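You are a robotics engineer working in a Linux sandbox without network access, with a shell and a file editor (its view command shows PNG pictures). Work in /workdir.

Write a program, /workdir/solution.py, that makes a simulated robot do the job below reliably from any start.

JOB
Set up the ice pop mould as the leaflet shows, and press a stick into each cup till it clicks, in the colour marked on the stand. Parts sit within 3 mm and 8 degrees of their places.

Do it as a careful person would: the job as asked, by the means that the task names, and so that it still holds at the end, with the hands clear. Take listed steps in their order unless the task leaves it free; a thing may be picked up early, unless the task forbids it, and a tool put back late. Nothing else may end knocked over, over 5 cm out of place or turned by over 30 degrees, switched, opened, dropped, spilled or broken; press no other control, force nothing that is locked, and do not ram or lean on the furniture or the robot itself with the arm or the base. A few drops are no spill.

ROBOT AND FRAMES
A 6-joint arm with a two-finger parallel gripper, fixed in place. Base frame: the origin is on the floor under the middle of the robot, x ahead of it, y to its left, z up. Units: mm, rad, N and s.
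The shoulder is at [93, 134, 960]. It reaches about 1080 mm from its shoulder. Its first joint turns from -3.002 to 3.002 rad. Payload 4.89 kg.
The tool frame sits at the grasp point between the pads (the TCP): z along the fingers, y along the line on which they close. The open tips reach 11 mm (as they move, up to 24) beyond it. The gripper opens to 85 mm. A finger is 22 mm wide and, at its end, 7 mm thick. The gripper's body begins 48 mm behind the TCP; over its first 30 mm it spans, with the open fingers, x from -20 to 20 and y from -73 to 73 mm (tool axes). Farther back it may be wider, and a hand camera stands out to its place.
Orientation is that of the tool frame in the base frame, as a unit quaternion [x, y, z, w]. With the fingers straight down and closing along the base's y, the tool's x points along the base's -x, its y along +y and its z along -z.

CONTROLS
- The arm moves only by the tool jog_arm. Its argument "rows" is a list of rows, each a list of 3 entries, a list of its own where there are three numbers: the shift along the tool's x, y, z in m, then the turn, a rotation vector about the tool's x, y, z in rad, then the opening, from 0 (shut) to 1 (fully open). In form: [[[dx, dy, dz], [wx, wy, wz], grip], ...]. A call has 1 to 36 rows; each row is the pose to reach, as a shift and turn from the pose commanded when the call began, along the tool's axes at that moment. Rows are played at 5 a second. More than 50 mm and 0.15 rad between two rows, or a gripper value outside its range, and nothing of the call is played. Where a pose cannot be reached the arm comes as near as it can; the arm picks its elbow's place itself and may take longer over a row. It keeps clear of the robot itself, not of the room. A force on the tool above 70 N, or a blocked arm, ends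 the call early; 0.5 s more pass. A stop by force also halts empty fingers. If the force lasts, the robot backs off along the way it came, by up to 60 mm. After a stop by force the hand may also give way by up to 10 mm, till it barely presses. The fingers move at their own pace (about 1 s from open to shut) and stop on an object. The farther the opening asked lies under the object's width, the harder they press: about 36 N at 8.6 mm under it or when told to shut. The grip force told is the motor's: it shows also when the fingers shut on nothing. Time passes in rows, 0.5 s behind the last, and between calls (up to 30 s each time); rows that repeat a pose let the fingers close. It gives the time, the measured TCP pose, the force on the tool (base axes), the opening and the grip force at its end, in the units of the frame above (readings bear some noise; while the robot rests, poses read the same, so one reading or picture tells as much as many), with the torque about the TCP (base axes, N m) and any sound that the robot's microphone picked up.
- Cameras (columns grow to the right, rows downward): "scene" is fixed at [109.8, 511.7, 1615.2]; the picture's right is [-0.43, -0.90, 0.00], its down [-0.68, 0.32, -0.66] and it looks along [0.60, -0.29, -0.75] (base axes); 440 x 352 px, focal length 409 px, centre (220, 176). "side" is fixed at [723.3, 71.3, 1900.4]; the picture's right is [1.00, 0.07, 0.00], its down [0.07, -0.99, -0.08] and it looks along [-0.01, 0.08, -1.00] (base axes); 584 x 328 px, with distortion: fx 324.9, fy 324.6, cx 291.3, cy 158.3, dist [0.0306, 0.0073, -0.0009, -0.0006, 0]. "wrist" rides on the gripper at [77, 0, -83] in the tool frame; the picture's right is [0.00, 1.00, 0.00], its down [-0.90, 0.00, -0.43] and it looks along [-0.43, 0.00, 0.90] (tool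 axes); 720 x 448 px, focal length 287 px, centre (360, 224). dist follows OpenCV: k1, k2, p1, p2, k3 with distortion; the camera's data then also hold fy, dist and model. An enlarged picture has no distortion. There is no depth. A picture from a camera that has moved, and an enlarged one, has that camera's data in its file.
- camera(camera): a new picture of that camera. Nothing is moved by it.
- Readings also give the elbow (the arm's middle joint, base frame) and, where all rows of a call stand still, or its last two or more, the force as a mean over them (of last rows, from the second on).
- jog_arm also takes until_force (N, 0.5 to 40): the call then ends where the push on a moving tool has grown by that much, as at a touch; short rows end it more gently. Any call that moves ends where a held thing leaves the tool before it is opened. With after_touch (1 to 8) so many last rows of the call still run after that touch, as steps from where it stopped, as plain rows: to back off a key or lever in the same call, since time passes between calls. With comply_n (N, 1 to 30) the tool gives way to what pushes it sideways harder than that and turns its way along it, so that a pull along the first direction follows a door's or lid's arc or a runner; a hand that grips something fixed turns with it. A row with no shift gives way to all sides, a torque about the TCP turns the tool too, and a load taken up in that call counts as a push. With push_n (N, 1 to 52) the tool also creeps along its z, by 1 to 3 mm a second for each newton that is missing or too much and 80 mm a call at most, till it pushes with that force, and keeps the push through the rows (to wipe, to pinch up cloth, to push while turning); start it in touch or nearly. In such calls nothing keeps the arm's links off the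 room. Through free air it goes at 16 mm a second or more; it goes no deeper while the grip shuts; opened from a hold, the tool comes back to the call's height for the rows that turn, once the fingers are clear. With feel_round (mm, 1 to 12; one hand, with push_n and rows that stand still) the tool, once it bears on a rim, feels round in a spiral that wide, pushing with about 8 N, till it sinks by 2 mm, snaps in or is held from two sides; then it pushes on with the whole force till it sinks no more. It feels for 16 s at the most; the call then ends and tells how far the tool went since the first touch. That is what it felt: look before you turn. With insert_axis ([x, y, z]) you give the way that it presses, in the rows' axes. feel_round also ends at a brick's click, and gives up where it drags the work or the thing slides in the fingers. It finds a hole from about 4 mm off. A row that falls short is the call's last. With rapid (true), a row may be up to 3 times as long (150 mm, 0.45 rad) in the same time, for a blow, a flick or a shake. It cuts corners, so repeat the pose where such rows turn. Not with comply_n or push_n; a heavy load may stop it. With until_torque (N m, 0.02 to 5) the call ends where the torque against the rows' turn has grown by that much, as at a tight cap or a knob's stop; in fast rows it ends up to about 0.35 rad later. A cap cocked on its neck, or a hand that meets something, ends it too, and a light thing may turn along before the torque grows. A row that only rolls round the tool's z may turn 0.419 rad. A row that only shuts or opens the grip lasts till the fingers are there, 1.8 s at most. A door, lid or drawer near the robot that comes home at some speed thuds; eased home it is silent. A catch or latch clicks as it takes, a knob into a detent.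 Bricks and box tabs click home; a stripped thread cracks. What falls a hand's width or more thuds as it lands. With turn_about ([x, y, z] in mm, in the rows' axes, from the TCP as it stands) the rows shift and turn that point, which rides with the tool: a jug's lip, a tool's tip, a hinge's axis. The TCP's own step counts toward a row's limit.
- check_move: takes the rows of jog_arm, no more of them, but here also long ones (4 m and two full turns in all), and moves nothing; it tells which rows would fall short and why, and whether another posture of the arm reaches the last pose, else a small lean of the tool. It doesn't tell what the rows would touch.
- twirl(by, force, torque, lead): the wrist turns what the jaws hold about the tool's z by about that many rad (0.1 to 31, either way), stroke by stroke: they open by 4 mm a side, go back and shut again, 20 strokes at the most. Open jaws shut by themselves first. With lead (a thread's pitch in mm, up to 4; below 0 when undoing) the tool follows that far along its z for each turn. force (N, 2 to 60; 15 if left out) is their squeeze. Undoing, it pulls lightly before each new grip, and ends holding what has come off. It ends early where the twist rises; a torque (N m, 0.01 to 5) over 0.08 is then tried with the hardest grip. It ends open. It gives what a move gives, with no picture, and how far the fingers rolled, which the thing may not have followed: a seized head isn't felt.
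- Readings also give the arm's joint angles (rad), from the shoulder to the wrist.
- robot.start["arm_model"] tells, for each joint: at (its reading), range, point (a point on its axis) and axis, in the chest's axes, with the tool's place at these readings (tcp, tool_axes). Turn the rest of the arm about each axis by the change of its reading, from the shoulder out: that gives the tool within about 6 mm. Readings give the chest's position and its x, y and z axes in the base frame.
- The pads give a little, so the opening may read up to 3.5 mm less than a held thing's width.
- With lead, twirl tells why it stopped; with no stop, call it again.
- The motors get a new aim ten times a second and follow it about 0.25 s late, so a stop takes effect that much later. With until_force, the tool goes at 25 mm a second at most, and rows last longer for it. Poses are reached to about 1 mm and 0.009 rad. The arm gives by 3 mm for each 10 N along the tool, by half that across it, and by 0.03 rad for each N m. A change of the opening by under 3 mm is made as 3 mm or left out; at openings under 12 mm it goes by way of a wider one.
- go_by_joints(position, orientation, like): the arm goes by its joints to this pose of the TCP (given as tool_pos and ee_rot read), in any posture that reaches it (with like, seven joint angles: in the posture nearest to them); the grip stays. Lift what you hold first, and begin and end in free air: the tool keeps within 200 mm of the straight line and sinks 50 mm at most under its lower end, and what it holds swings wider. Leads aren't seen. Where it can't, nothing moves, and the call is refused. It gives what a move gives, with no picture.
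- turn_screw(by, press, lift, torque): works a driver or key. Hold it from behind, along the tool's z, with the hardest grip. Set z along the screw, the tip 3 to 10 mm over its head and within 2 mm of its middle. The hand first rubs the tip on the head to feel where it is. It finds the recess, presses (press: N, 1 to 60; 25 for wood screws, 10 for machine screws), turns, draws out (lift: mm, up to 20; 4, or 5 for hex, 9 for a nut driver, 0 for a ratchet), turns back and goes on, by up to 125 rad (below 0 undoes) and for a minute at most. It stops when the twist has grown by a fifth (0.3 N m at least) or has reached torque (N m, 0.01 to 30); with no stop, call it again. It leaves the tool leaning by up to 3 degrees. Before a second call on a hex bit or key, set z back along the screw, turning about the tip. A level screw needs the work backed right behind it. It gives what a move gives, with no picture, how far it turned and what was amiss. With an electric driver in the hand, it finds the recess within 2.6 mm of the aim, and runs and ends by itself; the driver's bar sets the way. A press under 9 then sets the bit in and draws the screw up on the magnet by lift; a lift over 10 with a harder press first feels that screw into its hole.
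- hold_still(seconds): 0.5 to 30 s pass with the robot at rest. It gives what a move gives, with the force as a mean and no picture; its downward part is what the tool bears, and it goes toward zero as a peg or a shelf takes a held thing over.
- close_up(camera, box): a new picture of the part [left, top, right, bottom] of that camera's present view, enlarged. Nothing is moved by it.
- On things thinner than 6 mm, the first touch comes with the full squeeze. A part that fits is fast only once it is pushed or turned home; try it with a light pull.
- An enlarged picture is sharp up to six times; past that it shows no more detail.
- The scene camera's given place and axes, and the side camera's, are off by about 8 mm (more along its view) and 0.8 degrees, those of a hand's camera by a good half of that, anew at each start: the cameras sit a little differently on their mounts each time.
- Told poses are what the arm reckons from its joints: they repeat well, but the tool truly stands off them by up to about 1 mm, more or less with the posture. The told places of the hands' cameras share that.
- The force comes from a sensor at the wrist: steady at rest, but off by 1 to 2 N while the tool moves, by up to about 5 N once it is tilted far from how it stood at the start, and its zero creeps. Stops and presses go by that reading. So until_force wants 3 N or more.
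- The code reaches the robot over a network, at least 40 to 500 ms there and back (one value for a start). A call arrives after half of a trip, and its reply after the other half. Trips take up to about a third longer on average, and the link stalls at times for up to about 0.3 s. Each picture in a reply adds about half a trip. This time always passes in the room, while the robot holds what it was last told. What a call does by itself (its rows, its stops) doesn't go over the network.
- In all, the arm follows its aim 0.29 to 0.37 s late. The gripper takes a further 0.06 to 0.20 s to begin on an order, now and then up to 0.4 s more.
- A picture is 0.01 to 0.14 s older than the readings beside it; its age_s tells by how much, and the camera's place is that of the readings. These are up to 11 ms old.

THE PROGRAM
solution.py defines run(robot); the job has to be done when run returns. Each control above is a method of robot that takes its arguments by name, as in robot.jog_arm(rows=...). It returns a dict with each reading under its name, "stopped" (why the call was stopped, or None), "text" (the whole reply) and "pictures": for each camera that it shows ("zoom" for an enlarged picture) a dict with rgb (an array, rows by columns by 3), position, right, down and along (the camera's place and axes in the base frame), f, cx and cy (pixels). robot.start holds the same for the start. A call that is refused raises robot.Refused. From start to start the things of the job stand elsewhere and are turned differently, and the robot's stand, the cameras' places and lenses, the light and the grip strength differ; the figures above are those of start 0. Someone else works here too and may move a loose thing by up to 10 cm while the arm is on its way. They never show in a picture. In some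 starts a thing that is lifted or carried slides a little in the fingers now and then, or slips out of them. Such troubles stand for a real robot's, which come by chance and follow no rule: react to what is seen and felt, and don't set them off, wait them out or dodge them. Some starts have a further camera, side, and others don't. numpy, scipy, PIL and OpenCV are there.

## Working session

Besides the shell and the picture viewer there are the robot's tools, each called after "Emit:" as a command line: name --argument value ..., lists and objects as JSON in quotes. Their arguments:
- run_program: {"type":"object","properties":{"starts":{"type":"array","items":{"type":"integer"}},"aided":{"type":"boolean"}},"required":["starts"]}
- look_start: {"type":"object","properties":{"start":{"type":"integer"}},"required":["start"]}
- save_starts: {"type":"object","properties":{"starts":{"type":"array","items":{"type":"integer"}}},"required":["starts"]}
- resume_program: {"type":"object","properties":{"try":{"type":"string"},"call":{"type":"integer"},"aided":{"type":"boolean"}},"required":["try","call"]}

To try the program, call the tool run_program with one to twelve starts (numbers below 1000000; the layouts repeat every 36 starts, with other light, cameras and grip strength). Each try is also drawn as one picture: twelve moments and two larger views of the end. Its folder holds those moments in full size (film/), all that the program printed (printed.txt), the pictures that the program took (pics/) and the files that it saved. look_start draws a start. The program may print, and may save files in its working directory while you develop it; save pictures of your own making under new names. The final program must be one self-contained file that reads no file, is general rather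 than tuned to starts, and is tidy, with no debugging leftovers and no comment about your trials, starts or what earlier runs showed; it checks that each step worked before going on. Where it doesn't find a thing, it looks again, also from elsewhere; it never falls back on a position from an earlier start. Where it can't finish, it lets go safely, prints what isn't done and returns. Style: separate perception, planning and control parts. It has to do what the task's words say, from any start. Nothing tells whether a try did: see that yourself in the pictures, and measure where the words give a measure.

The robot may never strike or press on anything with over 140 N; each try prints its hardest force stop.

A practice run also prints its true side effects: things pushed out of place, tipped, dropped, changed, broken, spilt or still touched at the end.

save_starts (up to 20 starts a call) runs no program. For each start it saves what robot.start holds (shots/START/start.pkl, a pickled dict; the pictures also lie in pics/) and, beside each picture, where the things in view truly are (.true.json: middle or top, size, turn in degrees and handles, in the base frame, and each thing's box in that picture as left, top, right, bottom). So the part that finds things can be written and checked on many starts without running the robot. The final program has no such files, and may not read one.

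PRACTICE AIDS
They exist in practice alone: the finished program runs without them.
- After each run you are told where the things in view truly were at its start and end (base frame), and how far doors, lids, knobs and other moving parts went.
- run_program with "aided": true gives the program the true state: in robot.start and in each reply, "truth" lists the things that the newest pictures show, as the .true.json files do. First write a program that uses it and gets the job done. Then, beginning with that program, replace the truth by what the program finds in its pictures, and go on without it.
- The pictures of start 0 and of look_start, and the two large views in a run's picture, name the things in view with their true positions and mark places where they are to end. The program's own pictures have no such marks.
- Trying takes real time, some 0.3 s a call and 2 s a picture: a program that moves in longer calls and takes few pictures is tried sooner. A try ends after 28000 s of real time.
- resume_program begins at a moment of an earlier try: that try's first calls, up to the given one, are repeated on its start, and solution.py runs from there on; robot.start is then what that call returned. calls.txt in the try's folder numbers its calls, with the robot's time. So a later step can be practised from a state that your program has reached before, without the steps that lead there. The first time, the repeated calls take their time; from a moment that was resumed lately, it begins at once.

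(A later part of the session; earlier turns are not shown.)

Emit:
run_program --starts '[4,5,6,7,8,10,11,12,13,14,15,19]' --aided true

```text
start 4: the program ran to its end; ended at 37 s after 15 calls; force stops 0; side effects: none; picture: runs/022_start4/film.png
truly, at the start (base frame, mm): blue rail middle [584.0, 393.0, 766.0], turned -45.0 degrees; blue rail middle [902.0, 75.0, 766.0], turned -45.0 degrees; mould cup middle [520.0, 376.0, 790.0], turned -124.0 degrees; mould cup middle [412.0, 460.0, 781.0], turned 6.0 degrees; mould cup middle [520.0, 132.0, 781.0], turned -64.0 degrees; mould cup middle [383.0, 276.0, 781.0], turned -52.0 degrees; mould cup middle [327.0, 340.0, 781.0], turned 171.0 degrees; mould cup middle [558.0, 270.0, 790.0], turned -55.0 degrees; red pop stick middle [859.0, 11.0, 804.0], turned -45.0 degrees; yellow pop stick middle [719.0, -29.0, 763.0], turned 118.0 degrees; green pop stick middle [967.0, -75.0, 763.0], turned -103.0 degrees; red pop stick middle [916.0, -216.0, 763.0], turned 82.0 degrees; yellow pop stick middle [632.0, 24.0, 763.0], turned -11.0 degrees; green pop stick middle [777.0, -126.0, 763.0], turned 135.0 degrees; mould stand middle [672.0, 163.0, 794.0], turned -45.0 degrees; mould board middle [696.0, 188.0, 775.0], turned -45.0 degrees
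truly, at the end (base frame, mm): blue rail middle [584.0, 393.0, 766.0], turned -45.0 degrees; blue rail middle [902.0, 75.0, 766.0], turned -45.0 degrees; mould cup middle [520.0, 376.0, 790.0], turned -124.0 degrees; mould cup middle [412.0, 460.0, 781.0], turned 6.0 degrees; mould cup middle [520.0, 132.0, 781.0], turned -64.0 degrees; mould cup middle [383.0, 276.0, 781.0], turned -52.0 degrees; mould cup middle [327.0, 340.0, 781.0], turned 171.0 degrees; mould cup middle [558.0, 270.0, 790.0], turned -55.0 degrees; red pop stick middle [859.0, 11.0, 804.0], turned -45.0 degrees; yellow pop stick middle [719.0, -29.0, 763.0], turned 118.0 degrees; green pop stick middle [967.0, -75.0, 763.0], turned -103.0 degrees; red pop stick middle [916.0, -216.0, 763.0], turned 82.0 degrees; yellow pop stick middle [632.0, 24.0, 763.0], turned -11.0 degrees; green pop stick middle [777.0, -126.0, 763.0], turned 135.0 degrees; mould stand middle [672.0, 163.0, 794.0], turned -45.0 degrees; mould board middle [696.0, 188.0, 775.0], turned -45.0 degrees
The job is given up: can't multiply sequence by non-int of type 'numpy.bool'
Not done: back rail, front rail, back left cup, back middle cup, back right cup, front left cup, front middle cup, front right cup, back left stick, back middle stick, back right stick, front left stick, front middle stick, front right stick.

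start 5: the program ran to its end; ended at 36 s after 15 calls; force stops 0; side effects: none; picture: runs/022_start5/film.png
truly, at the start (base frame, mm): blue rail middle [584.0, 393.0, 766.0], turned -45.0 degrees; blue rail middle [902.0, 75.0, 766.0], turned -45.0 degrees; mould cup middle [356.0, 424.0, 781.0], turned 108.0 degrees; mould cup middle [457.0, 331.0, 790.0], turned 0.0 degrees; mould cup middle [469.0, 165.0, 781.0], turned -115.0 degrees; mould cup middle [470.0, 400.0, 790.0], turned -45.0 degrees; mould cup middle [444.0, 470.0, 781.0], turned 147.0 degrees; mould cup middle [757.0, 226.0, 790.0], turned -61.0 degrees; red pop stick middle [946.0, 125.0, 763.0], turned 90.0 degrees; yellow pop stick middle [724.0, -76.0, 763.0], turned -140.0 degrees; green pop stick middle [901.0, -135.0, 763.0], turned -109.0 degrees; red pop stick middle [950.0, -84.0, 762.0], turned 35.0 degrees; yellow pop stick middle [813.0, 57.0, 804.0], turned -45.0 degrees; green pop stick middle [780.0, -158.0, 763.0], turned -93.0 degrees; mould stand middle [672.0, 163.0, 794.0], turned -45.0 degrees; mould board middle [696.0, 188.0, 775.0], turned -45.0 degrees
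truly, at the end (base frame, mm): blue rail middle [584.0, 393.0, 766.0], turned -45.0 degrees; blue rail middle [902.0, 75.0, 766.0], turned -45.0 degrees; mould cup middle [356.0, 424.0, 781.0], turned 108.0 degrees; mould cup middle [457.0, 331.0, 790.0], turned 0.0 degrees; mould cup middle [469.0, 165.0, 781.0], turned -115.0 degrees; mould cup middle [470.0, 400.0, 790.0], turned -45.0 degrees; mould cup middle [444.0, 470.0, 781.0], turned 147.0 degrees; mould cup middle [757.0, 226.0, 790.0], turned -61.0 degrees; red pop stick middle [946.0, 125.0, 763.0], turned 90.0 degrees; yellow pop stick middle [724.0, -76.0, 763.0], turned -140.0 degrees; green pop stick middle [901.0, -135.0, 763.0], turned -109.0 degrees; red pop stick middle [950.0, -84.0, 762.0], turned 35.0 degrees; yellow pop stick middle [813.0, 57.0, 804.0], turned -45.0 degrees; green pop stick middle [780.0, -158.0, 763.0], turned -93.0 degrees; mould stand middle [672.0, 163.0, 794.0], turned -45.0 degrees; mould board middle [696.0, 188.0, 775.0], turned -45.0 degrees
The job is given up: can't multiply sequence by non-int of type 'numpy.bool'
Not done: back rail, front rail, back left cup, back middle cup, back right cup, front left cup, front middle cup, front right cup, back left stick, back middle stick, back right stick, front left stick, front middle stick, front right stick.

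start 6: the program ran to its end; ended at 47 s after 19 calls; force stops 0; side effects: none; picture: runs/022_start6/film.png
truly, at the start (base frame, mm): blue rail middle [690.0, 429.0, 766.0], turned -45.0 degrees; blue rail middle [1008.0, 111.0, 766.0], turned -45.0 degrees; mould cup middle [446.0, 373.0, 781.0], turned 151.0 degrees; mould cup middle [577.0, 441.0, 790.0], turned 7.0 degrees; mould cup middle [660.0, 309.0, 790.0], turned 26.0 degrees; mould cup middle [520.0, 487.0, 781.0], turned -153.0 degrees; mould cup middle [509.0, 274.0, 781.0], turned -141.0 degrees; mould cup middle [893.0, 261.0, 790.0], turned -21.0 degrees; red pop stick middle [926.0, -87.0, 763.0], turned -75.0 degrees; yellow pop stick middle [736.0, 109.0, 760.0], turned 35.0 degrees; green pop stick middle [1027.0, -105.0, 764.0], turned -79.0 degrees; red pop stick middle [1036.0, 181.0, 763.0], turned 171.0 degrees; yellow pop stick middle [919.0, 92.0, 804.0], turned -45.0 degrees; green pop stick middle [860.0, -24.0, 763.0], turned 121.0 degrees; folded orange t-shirt middle [287.0, 658.0, 771.0], turned -44.0 degrees; orange t-shirt middle [557.0, 742.0, 777.0], its own corners (two of the hem, then the upper outer ends) [[501.0, 687.0, 742.0], [545.0, 746.0, 741.0], [658.0, 711.0, 741.0], [461.0, 763.0, 741.0]], the middle of its top edge [626.0, 792.0, 745.0], 19% lying open
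truly, at the end (base frame, mm): blue rail middle [690.0, 429.0, 766.0], turned -45.0 degrees; blue rail middle [1008.0, 111.0, 766.0], turned -45.0 degrees; mould cup middle [446.0, 373.0, 781.0], turned 151.0 degrees; mould cup middle [577.0, 441.0, 790.0], turned 7.0 degrees; mould cup middle [660.0, 309.0, 790.0], turned 26.0 degrees; mould cup middle [520.0, 487.0, 781.0], turned -153.0 degrees; mould cup middle [509.0, 274.0, 781.0], turned -141.0 degrees; mould cup middle [893.0, 261.0, 790.0], turned -21.0 degrees; red pop stick middle [926.0, -87.0, 763.0], turned -75.0 degrees; yellow pop stick middle [736.0, 109.0, 760.0], turned 35.0 degrees; green pop stick middle [1027.0, -105.0, 764.0], turned -79.0 degrees; red pop stick middle [1036.0, 181.0, 763.0], turned 171.0 degrees; yellow pop stick middle [919.0, 92.0, 804.0], turned -45.0 degrees; green pop stick middle [860.0, -24.0, 763.0], turned 121.0 degrees; mould stand middle [778.0, 198.0, 794.0], turned -45.0 degrees; mould board middle [803.0, 223.0, 775.0], turned -45.0 degrees
The job is given up: can't multiply sequence by non-int of type 'numpy.bool'
Not done: back rail, front rail, back left cup, back middle cup, back right cup, front left cup, front middle cup, front right cup, back left stick, back middle stick, back right stick, front left stick, front middle stick, front right stick.

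start 7: the program ran to its end; ended at 103 s after 36 calls; force stops 0; side effects: none; picture: runs/022_start7/film.png
truly, at the start (base frame, mm): blue rail middle [655.0, 393.0, 766.0], turned -45.0 degrees; blue rail middle [973.0, 75.0, 766.0], turned -45.0 degrees; mould cup middle [503.0, 442.0, 781.0], turned 47.0 degrees; mould cup middle [471.0, 280.0, 781.0], turned 80.0 degrees; mould cup middle [625.0, 115.0, 781.0], turned -179.0 degrees; mould cup middle [406.0, 382.0, 781.0], turned 152.0 degrees; mould cup middle [500.0, 366.0, 790.0], turned 125.0 degrees; mould cup middle [938.0, 218.0, 781.0], turned 2.0 degrees; red pop stick middle [814.0, -81.0, 763.0], turned -52.0 degrees; yellow pop stick middle [753.0, -32.0, 762.0], turned -86.0 degrees; green pop stick middle [1144.0, -37.0, 762.0], turned 104.0 degrees; red pop stick middle [910.0, -155.0, 763.0], turned -76.0 degrees; yellow pop stick middle [884.0, 57.0, 804.0], turned -45.0 degrees; green pop stick middle [930.0, -24.0, 804.0], turned 116.0 degrees
truly, at the end (base frame, mm): blue rail middle [655.0, 393.0, 766.0], turned -45.0 degrees; blue rail middle [973.0, 75.0, 766.0], turned -45.0 degrees; mould cup middle [503.0, 442.0, 781.0], turned 47.0 degrees; mould cup middle [471.0, 280.0, 781.0], turned 80.0 degrees; mould cup middle [625.0, 115.0, 781.0], turned -179.0 degrees; mould cup middle [406.0, 382.0, 781.0], turned 152.0 degrees; mould cup middle [500.0, 366.0, 790.0], turned 125.0 degrees; mould cup middle [938.0, 218.0, 781.0], turned 2.0 degrees; red pop stick middle [814.0, -81.0, 763.0], turned -52.0 degrees; yellow pop stick middle [753.0, -32.0, 762.0], turned -86.0 degrees; green pop stick middle [857.0, 340.0, 763.0], turned 89.0 degrees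; red pop stick middle [910.0, -155.0, 763.0], turned -76.0 degrees; yellow pop stick middle [884.0, 57.0, 804.0], turned -45.0 degrees; green pop stick middle [930.0, -24.0, 804.0], turned 116.0 degrees; mould stand middle [742.0, 163.0, 794.0], turned -45.0 degrees; mould board middle [767.0, 188.0, 775.0], turned -45.0 degrees
The job is given up: can't multiply sequence by non-int of type 'numpy.bool'
Not done: back rail, front rail, back left cup, back middle cup, back right cup, front left cup, front middle cup, front right cup, back left stick, back middle stick, back right stick, front left stick, front middle stick, front right stick.

start 8: the program ran to its end; ended at 51 s after 19 calls; force stops 0; side effects: none; picture: runs/022_start8/film.png
truly, at the start (base frame, mm): blue rail middle [690.0, 358.0, 766.0], turned -45.0 degrees; blue rail middle [1008.0, 40.0, 766.0], turned -45.0 degrees; mould cup middle [515.0, 247.0, 781.0], turned -65.0 degrees; mould cup middle [473.0, 356.0, 781.0], turned 110.0 degrees; mould cup middle [848.0, 327.0, 781.0], turned 126.0 degrees; mould cup middle [564.0, 389.0, 790.0], turned 145.0 degrees; mould cup middle [626.0, 315.0, 790.0], turned -45.0 degrees; mould cup middle [603.0, 101.0, 781.0], turned -2.0 degrees; red pop stick middle [870.0, -113.0, 763.0], turned 178.0 degrees; yellow pop stick middle [707.0, 50.0, 763.0], turned -75.0 degrees; green pop stick middle [987.0, -93.0, 799.0], turned -89.0 degrees; red pop stick middle [1056.0, -125.0, 763.0], turned -99.0 degrees; yellow pop stick middle [761.0, -48.0, 763.0], turned 166.0 degrees; green pop stick middle [988.0, -199.0, 763.0], turned -112.0 degrees; mould stand middle [778.0, 127.0, 794.0], turned -45.0 degrees; mould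 board middle [803.0, 152.0, 775.0], turned -45.0 degrees
truly, at the end (base frame, mm): blue rail middle [690.0, 358.0, 766.0], turned -45.0 degrees; blue rail middle [1008.0, 40.0, 766.0], turned -45.0 degrees; mould cup middle [515.0, 247.0, 781.0], turned -65.0 degrees; mould cup middle [473.0, 356.0, 781.0], turned 110.0 degrees; mould cup middle [848.0, 327.0, 781.0], turned 126.0 degrees; mould cup middle [564.0, 389.0, 790.0], turned 145.0 degrees; mould cup middle [626.0, 315.0, 790.0], turned -45.0 degrees; mould cup middle [603.0, 101.0, 781.0], turned -2.0 degrees; red pop stick middle [870.0, -113.0, 763.0], turned 178.0 degrees; yellow pop stick middle [707.0, 50.0, 763.0], turned -75.0 degrees; green pop stick middle [987.0, -93.0, 799.0], turned -89.0 degrees; red pop stick middle [1056.0, -125.0, 763.0], turned -99.0 degrees; yellow pop stick middle [761.0, -48.0, 763.0], turned 166.0 degrees; green pop stick middle [988.0, -199.0, 763.0], turned -112.0 degrees; mould stand middle [778.0, 127.0, 794.0], turned -45.0 degrees; mould board middle [803.0, 152.0, 775.0], turned -45.0 degrees
The job is given up: can't multiply sequence by non-int of type 'numpy.bool'
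Not done: back rail, front rail, back left cup, back middle cup, back right cup, front left cup, front middle cup, front right cup, back left stick, back middle stick, back right stick, front left stick, front middle stick, front right stick.

start 10: the program ran to its end; ended at 40 s after 17 calls; force stops 0; side effects: none; picture: runs/022_start10/film.png
truly, at the start (base frame, mm): blue rail middle [655.0, 252.0, 766.0], turned -45.0 degrees; blue rail middle [973.0, -66.0, 766.0], turned -45.0 degrees; mould cup middle [533.0, 339.0, 781.0], turned -151.0 degrees; mould cup middle [460.0, 160.0, 781.0], turned 151.0 degrees; mould cup middle [842.0, 169.0, 781.0], turned -39.0 degrees; mould cup middle [413.0, 231.0, 781.0], turned 148.0 degrees; mould cup middle [560.0, 248.0, 790.0], turned 49.0 degrees; mould cup middle [737.0, 263.0, 781.0], turned 111.0 degrees; red pop stick middle [936.0, -290.0, 763.0], turned 38.0 degrees; yellow pop stick middle [785.0, -159.0, 763.0], turned -58.0 degrees; green pop stick middle [978.0, -234.0, 770.0], turned 125.0 degrees; red pop stick middle [942.0, 69.0, 763.0], turned -16.0 degrees; yellow pop stick middle [859.0, -109.0, 799.0], turned 141.0 degrees; green pop stick middle [854.0, -261.0, 763.0], turned -18.0 degrees; mould stand middle [742.0, 21.0, 794.0], turned -45.0 degrees; mould board middle [767.0, 46.0, 775.0], turned -45.0 degrees
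truly, at the end (base frame, mm): blue rail middle [655.0, 252.0, 766.0], turned -45.0 degrees; blue rail middle [973.0, -66.0, 766.0], turned -45.0 degrees; mould cup middle [533.0, 339.0, 781.0], turned -151.0 degrees; mould cup middle [460.0, 160.0, 781.0], turned 151.0 degrees; mould cup middle [842.0, 169.0, 781.0], turned -39.0 degrees; mould cup middle [413.0, 231.0, 781.0], turned 148.0 degrees; mould cup middle [560.0, 248.0, 790.0], turned 49.0 degrees; mould cup middle [737.0, 263.0, 781.0], turned 111.0 degrees; red pop stick middle [936.0, -290.0, 763.0], turned 38.0 degrees; yellow pop stick middle [785.0, -159.0, 763.0], turned -58.0 degrees; green pop stick middle [978.0, -234.0, 770.0], turned 125.0 degrees; red pop stick middle [942.0, 69.0, 763.0], turned -16.0 degrees; yellow pop stick middle [859.0, -109.0, 799.0], turned 141.0 degrees; green pop stick middle [854.0, -261.0, 763.0], turned -18.0 degrees; mould stand middle [742.0, 21.0, 794.0], turned -45.0 degrees; mould board middle [767.0, 46.0, 775.0], turned -45.0 degrees
The job is given up: can't multiply sequence by non-int of type 'numpy.bool'
Not done: back rail, front rail, back left cup, back middle cup, back right cup, front left cup, front middle cup, front right cup, back left stick, back middle stick, back right stick, front left stick, front middle stick, front right stick.

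start 11: the program ran to its end; ended at 41 s after 17 calls; force stops 0; side effects: none; picture: runs/022_start11/film.png
truly, at the start (base frame, mm): blue rail middle [655.0, 252.0, 766.0], turned -45.0 degrees; blue rail middle [973.0, -66.0, 766.0], turned -45.0 degrees; mould cup middle [514.0, 175.0, 790.0], turned 16.0 degrees; mould cup middle [536.0, 257.0, 790.0], turned -51.0 degrees; mould cup middle [490.0, 77.0, 781.0], turned -104.0 degrees; mould cup middle [435.0, 139.0, 781.0], turned 70.0 degrees; mould cup middle [436.0, 263.0, 781.0], turned 98.0 degrees; mould cup middle [790.0, 136.0, 790.0], turned -9.0 degrees; red pop stick middle [858.0, -264.0, 763.0], turned 155.0 degrees; yellow pop stick middle [787.0, -202.0, 763.0], turned -21.0 degrees; green pop stick middle [925.0, -300.0, 763.0], turned 2.0 degrees; red pop stick middle [993.0, -268.0, 764.0], turned -81.0 degrees; yellow pop stick middle [711.0, -128.0, 763.0], turned 64.0 degrees; green pop stick middle [881.0, -180.0, 804.0], turned -45.0 degrees; orange t-shirt middle [522.0, 565.0, 777.0], its own corners (two of the hem, then the upper outer ends) [[465.0, 510.0, 742.0], [509.0, 569.0, 741.0], [622.0, 534.0, 741.0], [425.0, 586.0, 741.0]], the middle of its top edge [590.0, 615.0, 745.0], 19% lying open
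truly, at the end (base frame, mm): blue rail middle [655.0, 252.0, 766.0], turned -45.0 degrees; blue rail middle [973.0, -66.0, 766.0], turned -45.0 degrees; mould cup middle [514.0, 175.0, 790.0], turned 16.0 degrees; mould cup middle [536.0, 257.0, 790.0], turned -51.0 degrees; mould cup middle [490.0, 77.0, 781.0], turned -104.0 degrees; mould cup middle [435.0, 139.0, 781.0], turned 70.0 degrees; mould cup middle [436.0, 263.0, 781.0], turned 98.0 degrees; mould cup middle [790.0, 136.0, 790.0], turned -9.0 degrees; red pop stick middle [858.0, -264.0, 763.0], turned 155.0 degrees; yellow pop stick middle [787.0, -202.0, 763.0], turned -21.0 degrees; green pop stick middle [925.0, -300.0, 763.0], turned 2.0 degrees; red pop stick middle [993.0, -268.0, 764.0], turned -81.0 degrees; yellow pop stick middle [711.0, -128.0, 763.0], turned 64.0 degrees; green pop stick middle [881.0, -180.0, 804.0], turned -45.0 degrees; mould stand middle [742.0, 21.0, 794.0], turned -45.0 degrees; mould board middle [767.0, 46.0, 775.0], turned -45.0 degrees
The job is given up: can't multiply sequence by non-int of type 'numpy.bool'
Not done: back rail, front rail, back left cup, back middle cup, back right cup, front left cup, front middle cup, front right cup, back left stick, back middle stick, back right stick, front left stick, front middle stick, front right stick.

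start 12: the program ran to its end; ended at 40 s after 17 calls; force stops 0; side effects: none; picture: runs/022_start12/film.png
truly, at the start (base frame, mm): blue rail middle [690.0, 287.0, 766.0], turned -45.0 degrees; blue rail middle [1008.0, -31.0, 766.0], turned -45.0 degrees; mould cup middle [544.0, 175.0, 781.0], turned -22.0 degrees; mould cup middle [441.0, 253.0, 781.0], turned 154.0 degrees; mould cup middle [593.0, 40.0, 781.0], turned -99.0 degrees; mould cup middle [564.0, 253.0, 790.0], turned -41.0 degrees; mould cup middle [528.0, 332.0, 781.0], turned 150.0 degrees; mould cup middle [910.0, 183.0, 781.0], turned 38.0 degrees; red pop stick middle [861.0, -164.0, 763.0], turned -28.0 degrees; yellow pop stick middle [724.0, -70.0, 763.0], turned -137.0 degrees; green pop stick middle [1100.0, -233.0, 763.0], turned -161.0 degrees; red pop stick middle [1011.0, -141.0, 804.0], turned -45.0 degrees; yellow pop stick middle [766.0, -127.0, 763.0], turned 105.0 degrees; green pop stick middle [1101.0, -154.0, 763.0], turned 59.0 degrees; mould stand middle [778.0, 57.0, 794.0], turned -45.0 degrees
truly, at the end (base frame, mm): blue rail middle [690.0, 287.0, 766.0], turned -45.0 degrees; blue rail middle [1008.0, -31.0, 766.0], turned -45.0 degrees; mould cup middle [544.0, 175.0, 781.0], turned -22.0 degrees; mould cup middle [441.0, 253.0, 781.0], turned 154.0 degrees; mould cup middle [593.0, 40.0, 781.0], turned -99.0 degrees; mould cup middle [564.0, 253.0, 790.0], turned -41.0 degrees; mould cup middle [528.0, 332.0, 781.0], turned 150.0 degrees; mould cup middle [910.0, 183.0, 781.0], turned 38.0 degrees; red pop stick middle [861.0, -164.0, 763.0], turned -28.0 degrees; yellow pop stick middle [724.0, -70.0, 763.0], turned -137.0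 degrees; green pop stick middle [1100.0, -233.0, 763.0], turned -161.0 degrees; red pop stick middle [1011.0, -141.0, 804.0], turned -45.0 degrees; yellow pop stick middle [766.0, -127.0, 763.0], turned 105.0 degrees; green pop stick middle [1101.0, -154.0, 763.0], turned 59.0 degrees; mould stand middle [778.0, 57.0, 794.0], turned -45.0 degrees; mould board middle [803.0, 81.0, 775.0], turned -45.0 degrees
The job is given up: can't multiply sequence by non-int of type 'numpy.bool'
Not done: back rail, front rail, back left cup, back middle cup, back right cup, front left cup, front middle cup, front right cup, back left stick, back middle stick, back right stick, front left stick, front middle stick, front right stick.

start 13: the program ran to its end; ended at 37 s after 15 calls; force stops 0; side effects: none; picture: runs/022_start13/film.png
truly, at the start (base frame, mm): blue rail middle [619.0, 287.0, 766.0], turned -45.0 degrees; blue rail middle [938.0, -31.0, 766.0], turned -45.0 degrees; mould cup middle [478.0, 359.0, 781.0], turned 82.0 degrees; mould cup middle [390.0, 240.0, 781.0], turned -15.0 degrees; mould cup middle [513.0, 82.0, 781.0], turned -17.0 degrees; mould cup middle [426.0, 139.0, 781.0], turned 48.0 degrees; mould cup middle [517.0, 293.0, 790.0], turned -17.0 degrees; mould cup middle [699.0, 338.0, 781.0], turned 2.0 degrees; red pop stick middle [988.0, -184.0, 763.0], turned -144.0 degrees; yellow pop stick middle [813.0, -44.0, 804.0], turned 63.0 degrees; green pop stick middle [833.0, -264.0, 763.0], turned -46.0 degrees; red pop stick middle [786.0, -224.0, 763.0], turned 77.0 degrees; yellow pop stick middle [614.0, 5.0, 763.0], turned 117.0 degrees; green pop stick middle [827.0, -164.0, 804.0], turned 166.0 degrees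; mould stand middle [707.0, 57.0, 794.0], turned -45.0 degrees
truly, at the end (base frame, mm): blue rail middle [619.0, 287.0, 766.0], turned -45.0 degrees; blue rail middle [938.0, -31.0, 766.0], turned -45.0 degrees; mould cup middle [478.0, 359.0, 781.0], turned 82.0 degrees; mould cup middle [390.0, 240.0, 781.0], turned -15.0 degrees; mould cup middle [513.0, 82.0, 781.0], turned -17.0 degrees; mould cup middle [426.0, 139.0, 781.0], turned 48.0 degrees; mould cup middle [517.0, 293.0, 790.0], turned -17.0 degrees; mould cup middle [699.0, 338.0, 781.0], turned 2.0 degrees; red pop stick middle [988.0, -184.0, 763.0], turned -144.0 degrees; yellow pop stick middle [813.0, -44.0, 804.0], turned 63.0 degrees; green pop stick middle [833.0, -264.0, 763.0], turned -46.0 degrees; red pop stick middle [786.0, -224.0, 763.0], turned 77.0 degrees; yellow pop stick middle [614.0, 5.0, 763.0], turned 117.0 degrees; green pop stick middle [827.0, -164.0, 804.0], turned 166.0 degrees; mould stand middle [707.0, 57.0, 794.0], turned -45.0 degrees; mould board middle [732.0, 81.0, 775.0], turned -45.0 degrees
The job is given up: can't multiply sequence by non-int of type 'numpy.bool'
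Not done: back rail, front rail, back left cup, back middle cup, back right cup, front left cup, front middle cup, front right cup, back left stick, back middle stick, back right stick, front left stick, front middle stick, front right stick.

start 14: the program ran to its end; ended at 112 s after 37 calls; force stops 0; side effects: none; picture: runs/022_start14/film.png
truly, at the start (base frame, mm): blue rail middle [725.0, 393.0, 766.0], turned -45.0 degrees; blue rail middle [1044.0, 75.0, 766.0], turned -45.0 degrees; mould cup middle [501.0, 320.0, 756.0], turned -55.0 degrees; mould cup middle [664.0, 363.0, 790.0], turned -42.0 degrees; mould cup middle [665.0, 115.0, 781.0], turned 139.0 degrees; mould cup middle [555.0, 479.0, 781.0], turned -85.0 degrees; mould cup middle [527.0, 414.0, 781.0], turned 59.0 degrees; mould cup middle [944.0, 267.0, 781.0], turned -49.0 degrees; red pop stick middle [976.0, -12.0, 799.0], turned 170.0 degrees; yellow pop stick middle [906.0, 8.0, 804.0], turned -45.0 degrees; green pop stick middle [1084.0, -88.0, 763.0], turned -140.0 degrees; red pop stick middle [980.0, -163.0, 763.0], turned 167.0 degrees; yellow pop stick middle [761.0, 20.0, 763.0], turned 150.0 degrees; green pop stick middle [876.0, -74.0, 763.0], turned 83.0 degrees; folded orange t-shirt middle [322.0, 622.0, 771.0], turned -44.0 degrees; folded orange t-shirt middle [319.0, 623.0, 750.0], turned -46.0 degrees
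truly, at the end (base frame, mm): blue rail middle [725.0, 393.0, 766.0], turned -45.0 degrees; blue rail middle [1044.0, 75.0, 766.0], turned -45.0 degrees; mould cup middle [501.0, 320.0, 756.0], turned -55.0 degrees; mould cup middle [664.0, 363.0, 790.0], turned -42.0 degrees; mould cup middle [665.0, 115.0, 781.0], turned 139.0 degrees; mould cup middle [555.0, 479.0, 781.0], turned -85.0 degrees; mould cup middle [527.0, 414.0, 781.0], turned 59.0 degrees; mould cup middle [944.0, 267.0, 781.0], turned -49.0 degrees; red pop stick middle [976.0, -12.0, 799.0], turned 170.0 degrees; yellow pop stick middle [906.0, 8.0, 804.0], turned -45.0 degrees; green pop stick middle [447.0, 407.0, 762.0], turned -126.0 degrees; red pop stick middle [980.0, -163.0, 763.0], turned 167.0 degrees; yellow pop stick middle [761.0, 20.0, 763.0], turned 150.0 degrees; green pop stick middle [876.0, -74.0, 763.0], turned 83.0 degrees; folded orange t-shirt middle [322.0, 622.0, 771.0], turned -44.0 degrees; folded orange t-shirt middle [319.0, 623.0, 750.0], turned -46.0 degrees
The job is given up: can't multiply sequence by non-int of type 'numpy.bool'
Not done: back rail, front rail, back left cup, back middle cup, back right cup, front left cup, front middle cup, front right cup, back left stick, back middle stick, back right stick, front left stick, front middle stick, front right stick.

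start 15: the program ran to its end; ended at 35 s after 15 calls; force stops 0; side effects: none; picture: runs/022_start15/film.png
truly, at the start (base frame, mm): blue rail middle [619.0, 358.0, 766.0], turned -45.0 degrees; blue rail middle [938.0, 40.0, 766.0], turned -45.0 degrees; mould cup middle [368.0, 291.0, 781.0], turned 155.0 degrees; mould cup middle [452.0, 216.0, 781.0], turned -31.0 degrees; mould cup middle [796.0, 291.0, 781.0], turned 177.0 degrees; mould cup middle [397.0, 364.0, 756.0], turned -145.0 degrees; mould cup middle [503.0, 455.0, 781.0], turned -50.0 degrees; mould cup middle [846.0, 207.0, 781.0], turned 81.0 degrees; red pop stick middle [983.0, -122.0, 762.0], turned -130.0 degrees; yellow pop stick middle [673.0, -15.0, 763.0], turned 54.0 degrees; green pop stick middle [843.0, -189.0, 763.0], turned -129.0 degrees; red pop stick middle [940.0, -71.0, 804.0], turned -45.0 degrees; yellow pop stick middle [849.0, 21.0, 804.0], turned -45.0 degrees; green pop stick middle [941.0, -174.0, 759.0], turned -3.0 degrees
truly, at the end (base frame, mm): blue rail middle [619.0, 358.0, 766.0], turned -45.0 degrees; blue rail middle [938.0, 40.0, 766.0], turned -45.0 degrees; mould cup middle [368.0, 291.0, 781.0], turned 155.0 degrees; mould cup middle [452.0, 216.0, 781.0], turned -31.0 degrees; mould cup middle [796.0, 291.0, 781.0], turned 177.0 degrees; mould cup middle [397.0, 364.0, 756.0], turned -145.0 degrees; mould cup middle [503.0, 455.0, 781.0], turned -50.0 degrees; mould cup middle [846.0, 207.0, 781.0], turned 81.0 degrees; red pop stick middle [983.0, -122.0, 762.0], turned -130.0 degrees; yellow pop stick middle [673.0, -15.0, 763.0], turned 54.0 degrees; green pop stick middle [843.0, -189.0, 763.0], turned -129.0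 degrees; red pop stick middle [940.0, -71.0, 804.0], turned -45.0 degrees; yellow pop stick middle [849.0, 21.0, 804.0], turned -45.0 degrees; green pop stick middle [941.0, -174.0, 759.0], turned -3.0 degrees; mould stand middle [707.0, 127.0, 794.0], turned -45.0 degrees; mould board middle [732.0, 152.0, 775.0], turned -45.0 degrees
The job is given up: can't multiply sequence by non-int of type 'numpy.bool'
Not done: back rail, front rail, back left cup, back middle cup, back right cup, front left cup, front middle cup, front right cup, back left stick, back middle stick, back right stick, front left stick, front middle stick, front right stick.

start 19: the program ran to its end; ended at 95 s after 35 calls; force stops 0; side effects: none; picture: runs/022_start19/film.png
truly, at the start (base frame, mm): blue rail middle [725.0, 393.0, 766.0], turned -45.0 degrees; blue rail middle [1044.0, 75.0, 766.0], turned -45.0 degrees; mould cup middle [491.0, 407.0, 781.0], turned 64.0 degrees; mould cup middle [553.0, 232.0, 781.0], turned -25.0 degrees; mould cup middle [698.0, 262.0, 790.0], turned 155.0 degrees; mould cup middle [519.0, 303.0, 756.0], turned -51.0 degrees; mould cup middle [593.0, 369.0, 790.0], turned 134.0 degrees; mould cup middle [677.0, 139.0, 781.0], turned -147.0 degrees; red pop stick middle [1101.0, 115.0, 763.0], turned 110.0 degrees; yellow pop stick middle [836.0, -23.0, 763.0], turned 112.0 degrees; green pop stick middle [986.0, -167.0, 763.0], turned 39.0 degrees; red pop stick middle [911.0, -109.0, 763.0], turned 154.0 degrees; yellow pop stick middle [752.0, 47.0, 763.0], turned 29.0 degrees; green pop stick middle [1065.0, -57.0, 804.0], turned -106.0 degrees; mould stand middle [813.0, 163.0, 794.0], turned -45.0 degrees
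truly, at the end (base frame, mm): blue rail middle [725.0, 393.0, 766.0], turned -45.0 degrees; blue rail middle [1044.0, 75.0, 766.0], turned -45.0 degrees; mould cup middle [491.0, 407.0, 781.0], turned 64.0 degrees; mould cup middle [553.0, 232.0, 781.0], turned -25.0 degrees; mould cup middle [698.0, 262.0, 790.0], turned 155.0 degrees; mould cup middle [519.0, 303.0, 756.0], turned -51.0 degrees; mould cup middle [593.0, 369.0, 790.0], turned 134.0 degrees; mould cup middle [677.0, 139.0, 781.0], turned -147.0 degrees; red pop stick middle [550.0, 538.0, 764.0], turned 119.0 degrees; yellow pop stick middle [836.0, -23.0, 763.0], turned 112.0 degrees; green pop stick middle [986.0, -167.0, 763.0], turned 39.0 degrees; red pop stick middle [911.0, -109.0, 763.0], turned 154.0 degrees; yellow pop stick middle [752.0, 47.0, 763.0], turned 29.0 degrees; green pop stick middle [1065.0, -57.0, 804.0], turned -106.0 degrees; orange t-shirt middle [593.0, 707.0, 777.0], its own corners (two of the hem, then the upper outer ends) [[536.0, 651.0, 742.0], [580.0, 711.0, 741.0], [693.0, 676.0, 741.0], [496.0, 728.0, 741.0]], the middle of its top edge [661.0, 757.0, 745.0], 19% lying open; folded orange t-shirt middle [322.0, 622.0, 771.0], turned -44.0 degrees
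The job is given up: can't multiply sequence by non-int of type 'numpy.bool'
Not done: back rail, front rail, back left cup, back middle cup, back right cup, front left cup, front middle cup, front right cup, back left stick, back middle stick, back right stick, front left stick, front middle stick, front right stick.
```

```bash
cd /workdir && tail -20 runs/022_start4/dev.log && cat dev.py && wc -l src/*.py
```

```text
[15]       cup white [-156.1   -4.8    9.4] yaw 161.3 tilt 0.3 head 126
[15]       cup white [-284.2 -123.9    0.4] yaw -44.7 tilt 0.3 head 122
[15]       cup white [-394.9   26.3    8.5] yaw -138.5 tilt 4.1 head 56
[15]       cup white [-369.2 -117.8    1.1] yaw -111.8 tilt 0.4 head 57
[15] Traceback (most recent call last):
  File "solution.py", line 2251, in _work
    try: _oldwork(self)
         ~~~~~~~~^^^^^^
  File "solution.py", line 2142, in work
    self.advance(*choice)
    ~~~~~~~~~~~~^^^^^^^^^
  File "solution.py", line 2221, in g
    c = before(*a, **k) if before else None
        ~~~~~~^^^^^^^^^
  File "solution.py", line 2247, in _adv
    'stem' * (f is STEM_FLATS) + 'disc' * (m.grasp.hold.width == DISC_TOP), 'cost %.1f+%.1f w %.0f/%.0f slant %.0f lean %.0f/%.0f' % (m.grasp.cost, m.placing.cost, m.grasp.hold.width, m.grasp.opening, np.degrees(slant_of(grip)), _lean(m.grasp.tool), _lean(m.placing.tool)))
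                                 ~~~~~~~^~~~~~~~~~~~~~~~~~~~~~~~~~~~~~~~~~
TypeError: can't multiply sequence by non-int of type 'numpy.bool'

[15] END cpu 31


# ---------------------------------------------------------------- development wrapper
import pickle, traceback, time as _time
MAXCALLS, MAXSETBACKS, _SB = 900, 8, [0]
_LOG = open('dev.log', 'w'); _REC = []; _N = [0]
DEG = np.array([1, 1, 1, 57.3, 57.3, 57.3])
np.set_printoptions(precision=1, suppress=True, linewidth=200)
def LOG(*a):
    print('[%d]' % _N[0], *[round(float(x), 2) if isinstance(x, (float, np.floating)) else x for x in a], file=_LOG, flush=True)
def show(b): return '%s %s %s yaw %.1f tilt %.1f head %.0f'%(b.kind,b.tint,b.pose[:3,3].round(1),np.degrees(yaw_of(b.pose)),np.degrees(tilt_of(b.pose)),np.degrees(np.arctan2(b.pose[1,2],b.pose[0,2])))
def _bodies(bs): return [(b.kind, b.tint, b.pose.copy()) for b in bs if b.kind != 'clutter']
def dump_state(job):
    sc = job.scene
    return dict(frame=job.space.frame, mount=job.arm.lens.mount, gain=job.arm.lens.gain, aim=job.arm.aim, error=job.arm.error,
                asked=job.arm.asked_opening, board=sc.board.pose, stand=sc.stand.pose, front=sc.front, marks=list(sc.marks), clicked=[s.clicked for s in sc.seats],
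                loose=_bodies(sc.loose), seats=[_bodies([s.part])[0] if s.part else None for s in sc.seats],
                clutter=np.packbits(sc.clutter[0].shape.solids[0].distances < 0) if sc.clutter else None,
                held=sc.loose.index(job.hand.held) if job.hand and job.hand.held in sc.loose else None, grip=job.hand.grip if job.hand else None)
def load_state(job, d):
    job.space.frame = d['frame']; a = job.arm; a.lens.mount, a.lens.gain, a.aim, a.error, a.asked_opening = d['mount'], d['gain'], d['aim'], d['error'], d['asked']
    mk = lambda k, t, P: Body(k, SHAPES[k], P, t)
    sc = job.scene = Scene([s for st in job.steps for s in st], Body('board', BOARD, d['board'], 'wood'), mk('stand', 'white', d['stand']), [mk(*b) for b in d['loose']], d['front'])
    sc.marks = d['marks']
    for s, b in zip(sc.seats, d['seats']): s.part = b and mk(*b)
    if d['clutter'] is not None:
        g = grid(*AREA, (5, 340), step=Heap.STEP); f = np.unpackbits(d['clutter'])[:g[..., 0].size].reshape(g.shape[:-1]) > 0
        sc.clutter = [Body('clutter', Shape(plain=[Heap(g, f)]), np.eye(4))]
    job.hand = Hand(a, sc); job.planner = Planner(job.space, sc, job.steps); job.surveys = 1
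    for s, c in zip(sc.seats, d.get('clicked', [])): s.clicked = c
    if d['held'] is not None: job.hand.held, job.hand.grip = sc.loose[d['held']], d['grip']
class Recorder:
    def __init__(self, robot):
        self._r = robot; self.start = robot.start; self.Refused = robot.Refused; self.job = None
    def __getattr__(self, name):
        def call(**kw):
            _N[0] += 1
            if len(_REC) > MAXCALLS or _SB[0] > MAXSETBACKS: raise KeyboardInterrupt('development limit')
            state = dump_state(self.job) if name == 'camera' and self.job and self.job.scene else None
            r = getattr(self._r, name)(**kw)
            opts = {k: v for k, v in kw.items() if k != 'rows'}
            if name == 'jog_arm':
                extra = [l for l in r['text'].split('\n') if l.split(':')[0] not in ('time', 'tool_pos', 'ee_rot', 'ft_force', 'mean force', 'torque', 'opening', 'finger_force', 'joint angles', 'elbow', 'chest position', 'chest axes', 'truth') and not l.startswith('joints allow')]
                if opts or extra or not np.any(kw['rows'][-1][0]) or np.abs(kw['rows'][-1][0]).max() < 1e-6:
                    F = invert(self.job.space.frame)
                    LOG('    jog', len(kw['rows']), opts, 't', r['time'], apply(F, r['tool_pos']), 'F', F[:3, :3] @ r['ft_force'], 'op', r['opening'], 'ff', r['finger_force'], ' / '.join(e.replace('the force on the tool changed by as much as was asked', 'force').split('; the commanded')[0] for e in extra)[:200])
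            rec = {k: v for k, v in r.items() if k != 'pictures'}
            rec['pictures'] = {k: dict(p, rgb=cv2.imencode('.png', p['rgb'])[1]) for k, p in r.get('pictures', {}).items()}
            _REC.append(dict(n=_N[0], name=name, kw=kw, reply=rec, state=state, frame=self.job.space.frame))
            return r
        return call
_STATES = {}
def _wrap(owner, name, before=None, after=None):
    f = owner[name] if isinstance(owner, dict) else getattr(owner, name)
    def g(*a, **k):
        c = before(*a, **k) if before else None
        r = f(*a, **k)
        if after: after(r, c, *a, **k)
        return r
    if isinstance(owner, dict): owner[name] = g
    else: setattr(owner, name, g)
_Q = [None, None]; _INSURVEY = [False]
def _setq(i):
    def f(r, *a, **k): _Q[i] = r
    return f
def _best(r, *a, **k): _Q[0] = r if _Q[0] is None or r[0] > _Q[0][0] else _Q[0]
_wrap(globals(), 'refine', after=_best); _wrap(globals(), 'shown_share', after=_setq(1))
def _conf(r, c, views, body, *a, **k):
    if not _INSURVEY[0] or not r: LOG('   confirm', r, show(body), 'moved', step_between(c, body.pose) * DEG, 'edges %.2f/%d' % _Q[0], 'share %.2f/%.2f' % _Q[1])
_wrap(globals(), 'confirm', before=lambda v, b, *a, **k: (_Q.__setitem__(0, None), b.pose.copy())[1], after=_conf)
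_wrap(Scene, 'follow_mould', after=lambda r, c, s, v: LOG('   follow', s.stand.pose[:3, 3]))
_wrap(Scene, 'refit_mould', before=lambda s, v: s.stand.pose.copy(), after=lambda r, c, s, v: LOG('   mould', r, s.stand.pose[:3, 3], 'yaw %.2f' % np.degrees(yaw_of(s.stand.pose))))
def _upd(r, c, s, v):
    _INSURVEY[0] = False
    LOG('SURVEY', len(v), 'views; marks', s.marks, 'seated', len(s.seated), 'loose', len(s.loose), 'board', s.board.pose[:2, 3], 'yaw %.1f' % np.degrees(yaw_of(s.board.pose)))
    for b in s.loose: LOG('     ', show(b))
_wrap(Scene, 'update', before=lambda s, v: _INSURVEY.__setitem__(0, True), after=_upd)
_lean = lambda T: np.degrees(np.arccos(np.clip(-T[2, 2], -1, 1)))
def _adv(job, seat, m):
    _STATES[_N[0]] = dump_state(job); grip = invert(m.grasp.tool) @ m.part.pose; f = m.grasp.hold.flats
    LOG('ADVANCE', seat.name, 't', job.arm.reply['time'], 'cpu %.0f' % _time.process_time(), '|', show(m.part), '->', type(m.goal).__name__ + ' loosely' * m.goal.loosely + ' in place' * m.goal.in_place,
        'stem' * (f is STEM_FLATS) + 'disc' * (m.grasp.hold.width == DISC_TOP), 'cost %.1f+%.1f w %.0f/%.0f slant %.0f lean %.0f/%.0f' % (m.grasp.cost, m.placing.cost, m.grasp.hold.width, m.grasp.opening, np.degrees(slant_of(grip)), _lean(m.grasp.tool), _lean(m.placing.tool)))
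_wrap(Job, 'advance', before=_adv)
_oldwork = Job.work
def _work(self):
    try: _oldwork(self)
    except Exception: LOG(traceback.format_exc()); raise
Job.work = _work
_wrap(Planner, 'next_move', after=lambda r, c, *a: r is None and LOG('NO MOVE'))
_wrap(Scene, 'put_in', after=lambda r, c, s, p, seat: LOG('  SEATED', seat.name))
_wrap(Hand, '_hover', after=lambda r, c, h, g: LOG('   hover:', '' if r.goal is g else 'FALLBACK ' + type(r.goal).__name__, 'tool', r.tool[:3, 3], 'part', r.part[:3, 3], 'lean %.0f' % _lean(r.tool), 'grip', h.grip[:3, 3], 'slant %.1f' % np.degrees(slant_of(h.grip)), 'off', step_between(h.arm.pose, shift(z=r.goal.lift) @ r.tool) * DEG))
_wrap(Surveyor, '_reframe', after=lambda r, c, s, P, *a, **k: LOG('reframe', step_between(np.eye(4), P) * DEG))
_oldinit = Setback.__init__
def _sb(self, *a): _oldinit(self, *a); LOG('SETBACK', *a); _SB[0] += 0 if isinstance(self, SecondThought) else 1
Setback.__init__ = _sb
RESUME = None
def run(robot):
    rec = Recorder(robot)
    if RESUME:
        old = pickle.load(open('/workdir/runs/%s/rec.pkl' % RESUME[0], 'rb'))
        rec.start = dict(old['start'], **robot.start); rec.start['arm_model'] = old['start']['arm_model']; _N[0] = RESUME[1]
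    job = rec.job = Job(rec)
    if RESUME: load_state(job, old['states'][RESUME[1]])
    try: experiment(job, rec) if 'experiment' in globals() else job.run()
    except BaseException:
        LOG(traceback.format_exc()); print(traceback.format_exc()[-300:])
    finally:
        pickle.dump(dict(rec=_REC, states=_STATES, start=dict(rec.start), final=dump_state(job) if job.scene else None), open('rec.pkl', 'wb'))
        LOG('END cpu %.0f' % _time.process_time())
   114 src/a_geometry.py
   215 src/b_shapes.py
   277 src/c_fit.py
   237 src/d_find.py
   100 src/e_scene.py
   210 src/f_space.py
   511 src/g_plan.py
   113 src/h_arm.py
    83 src/i_survey.py
   218 src/j_hand.py
    79 src/k_job.py
  2157 total
```

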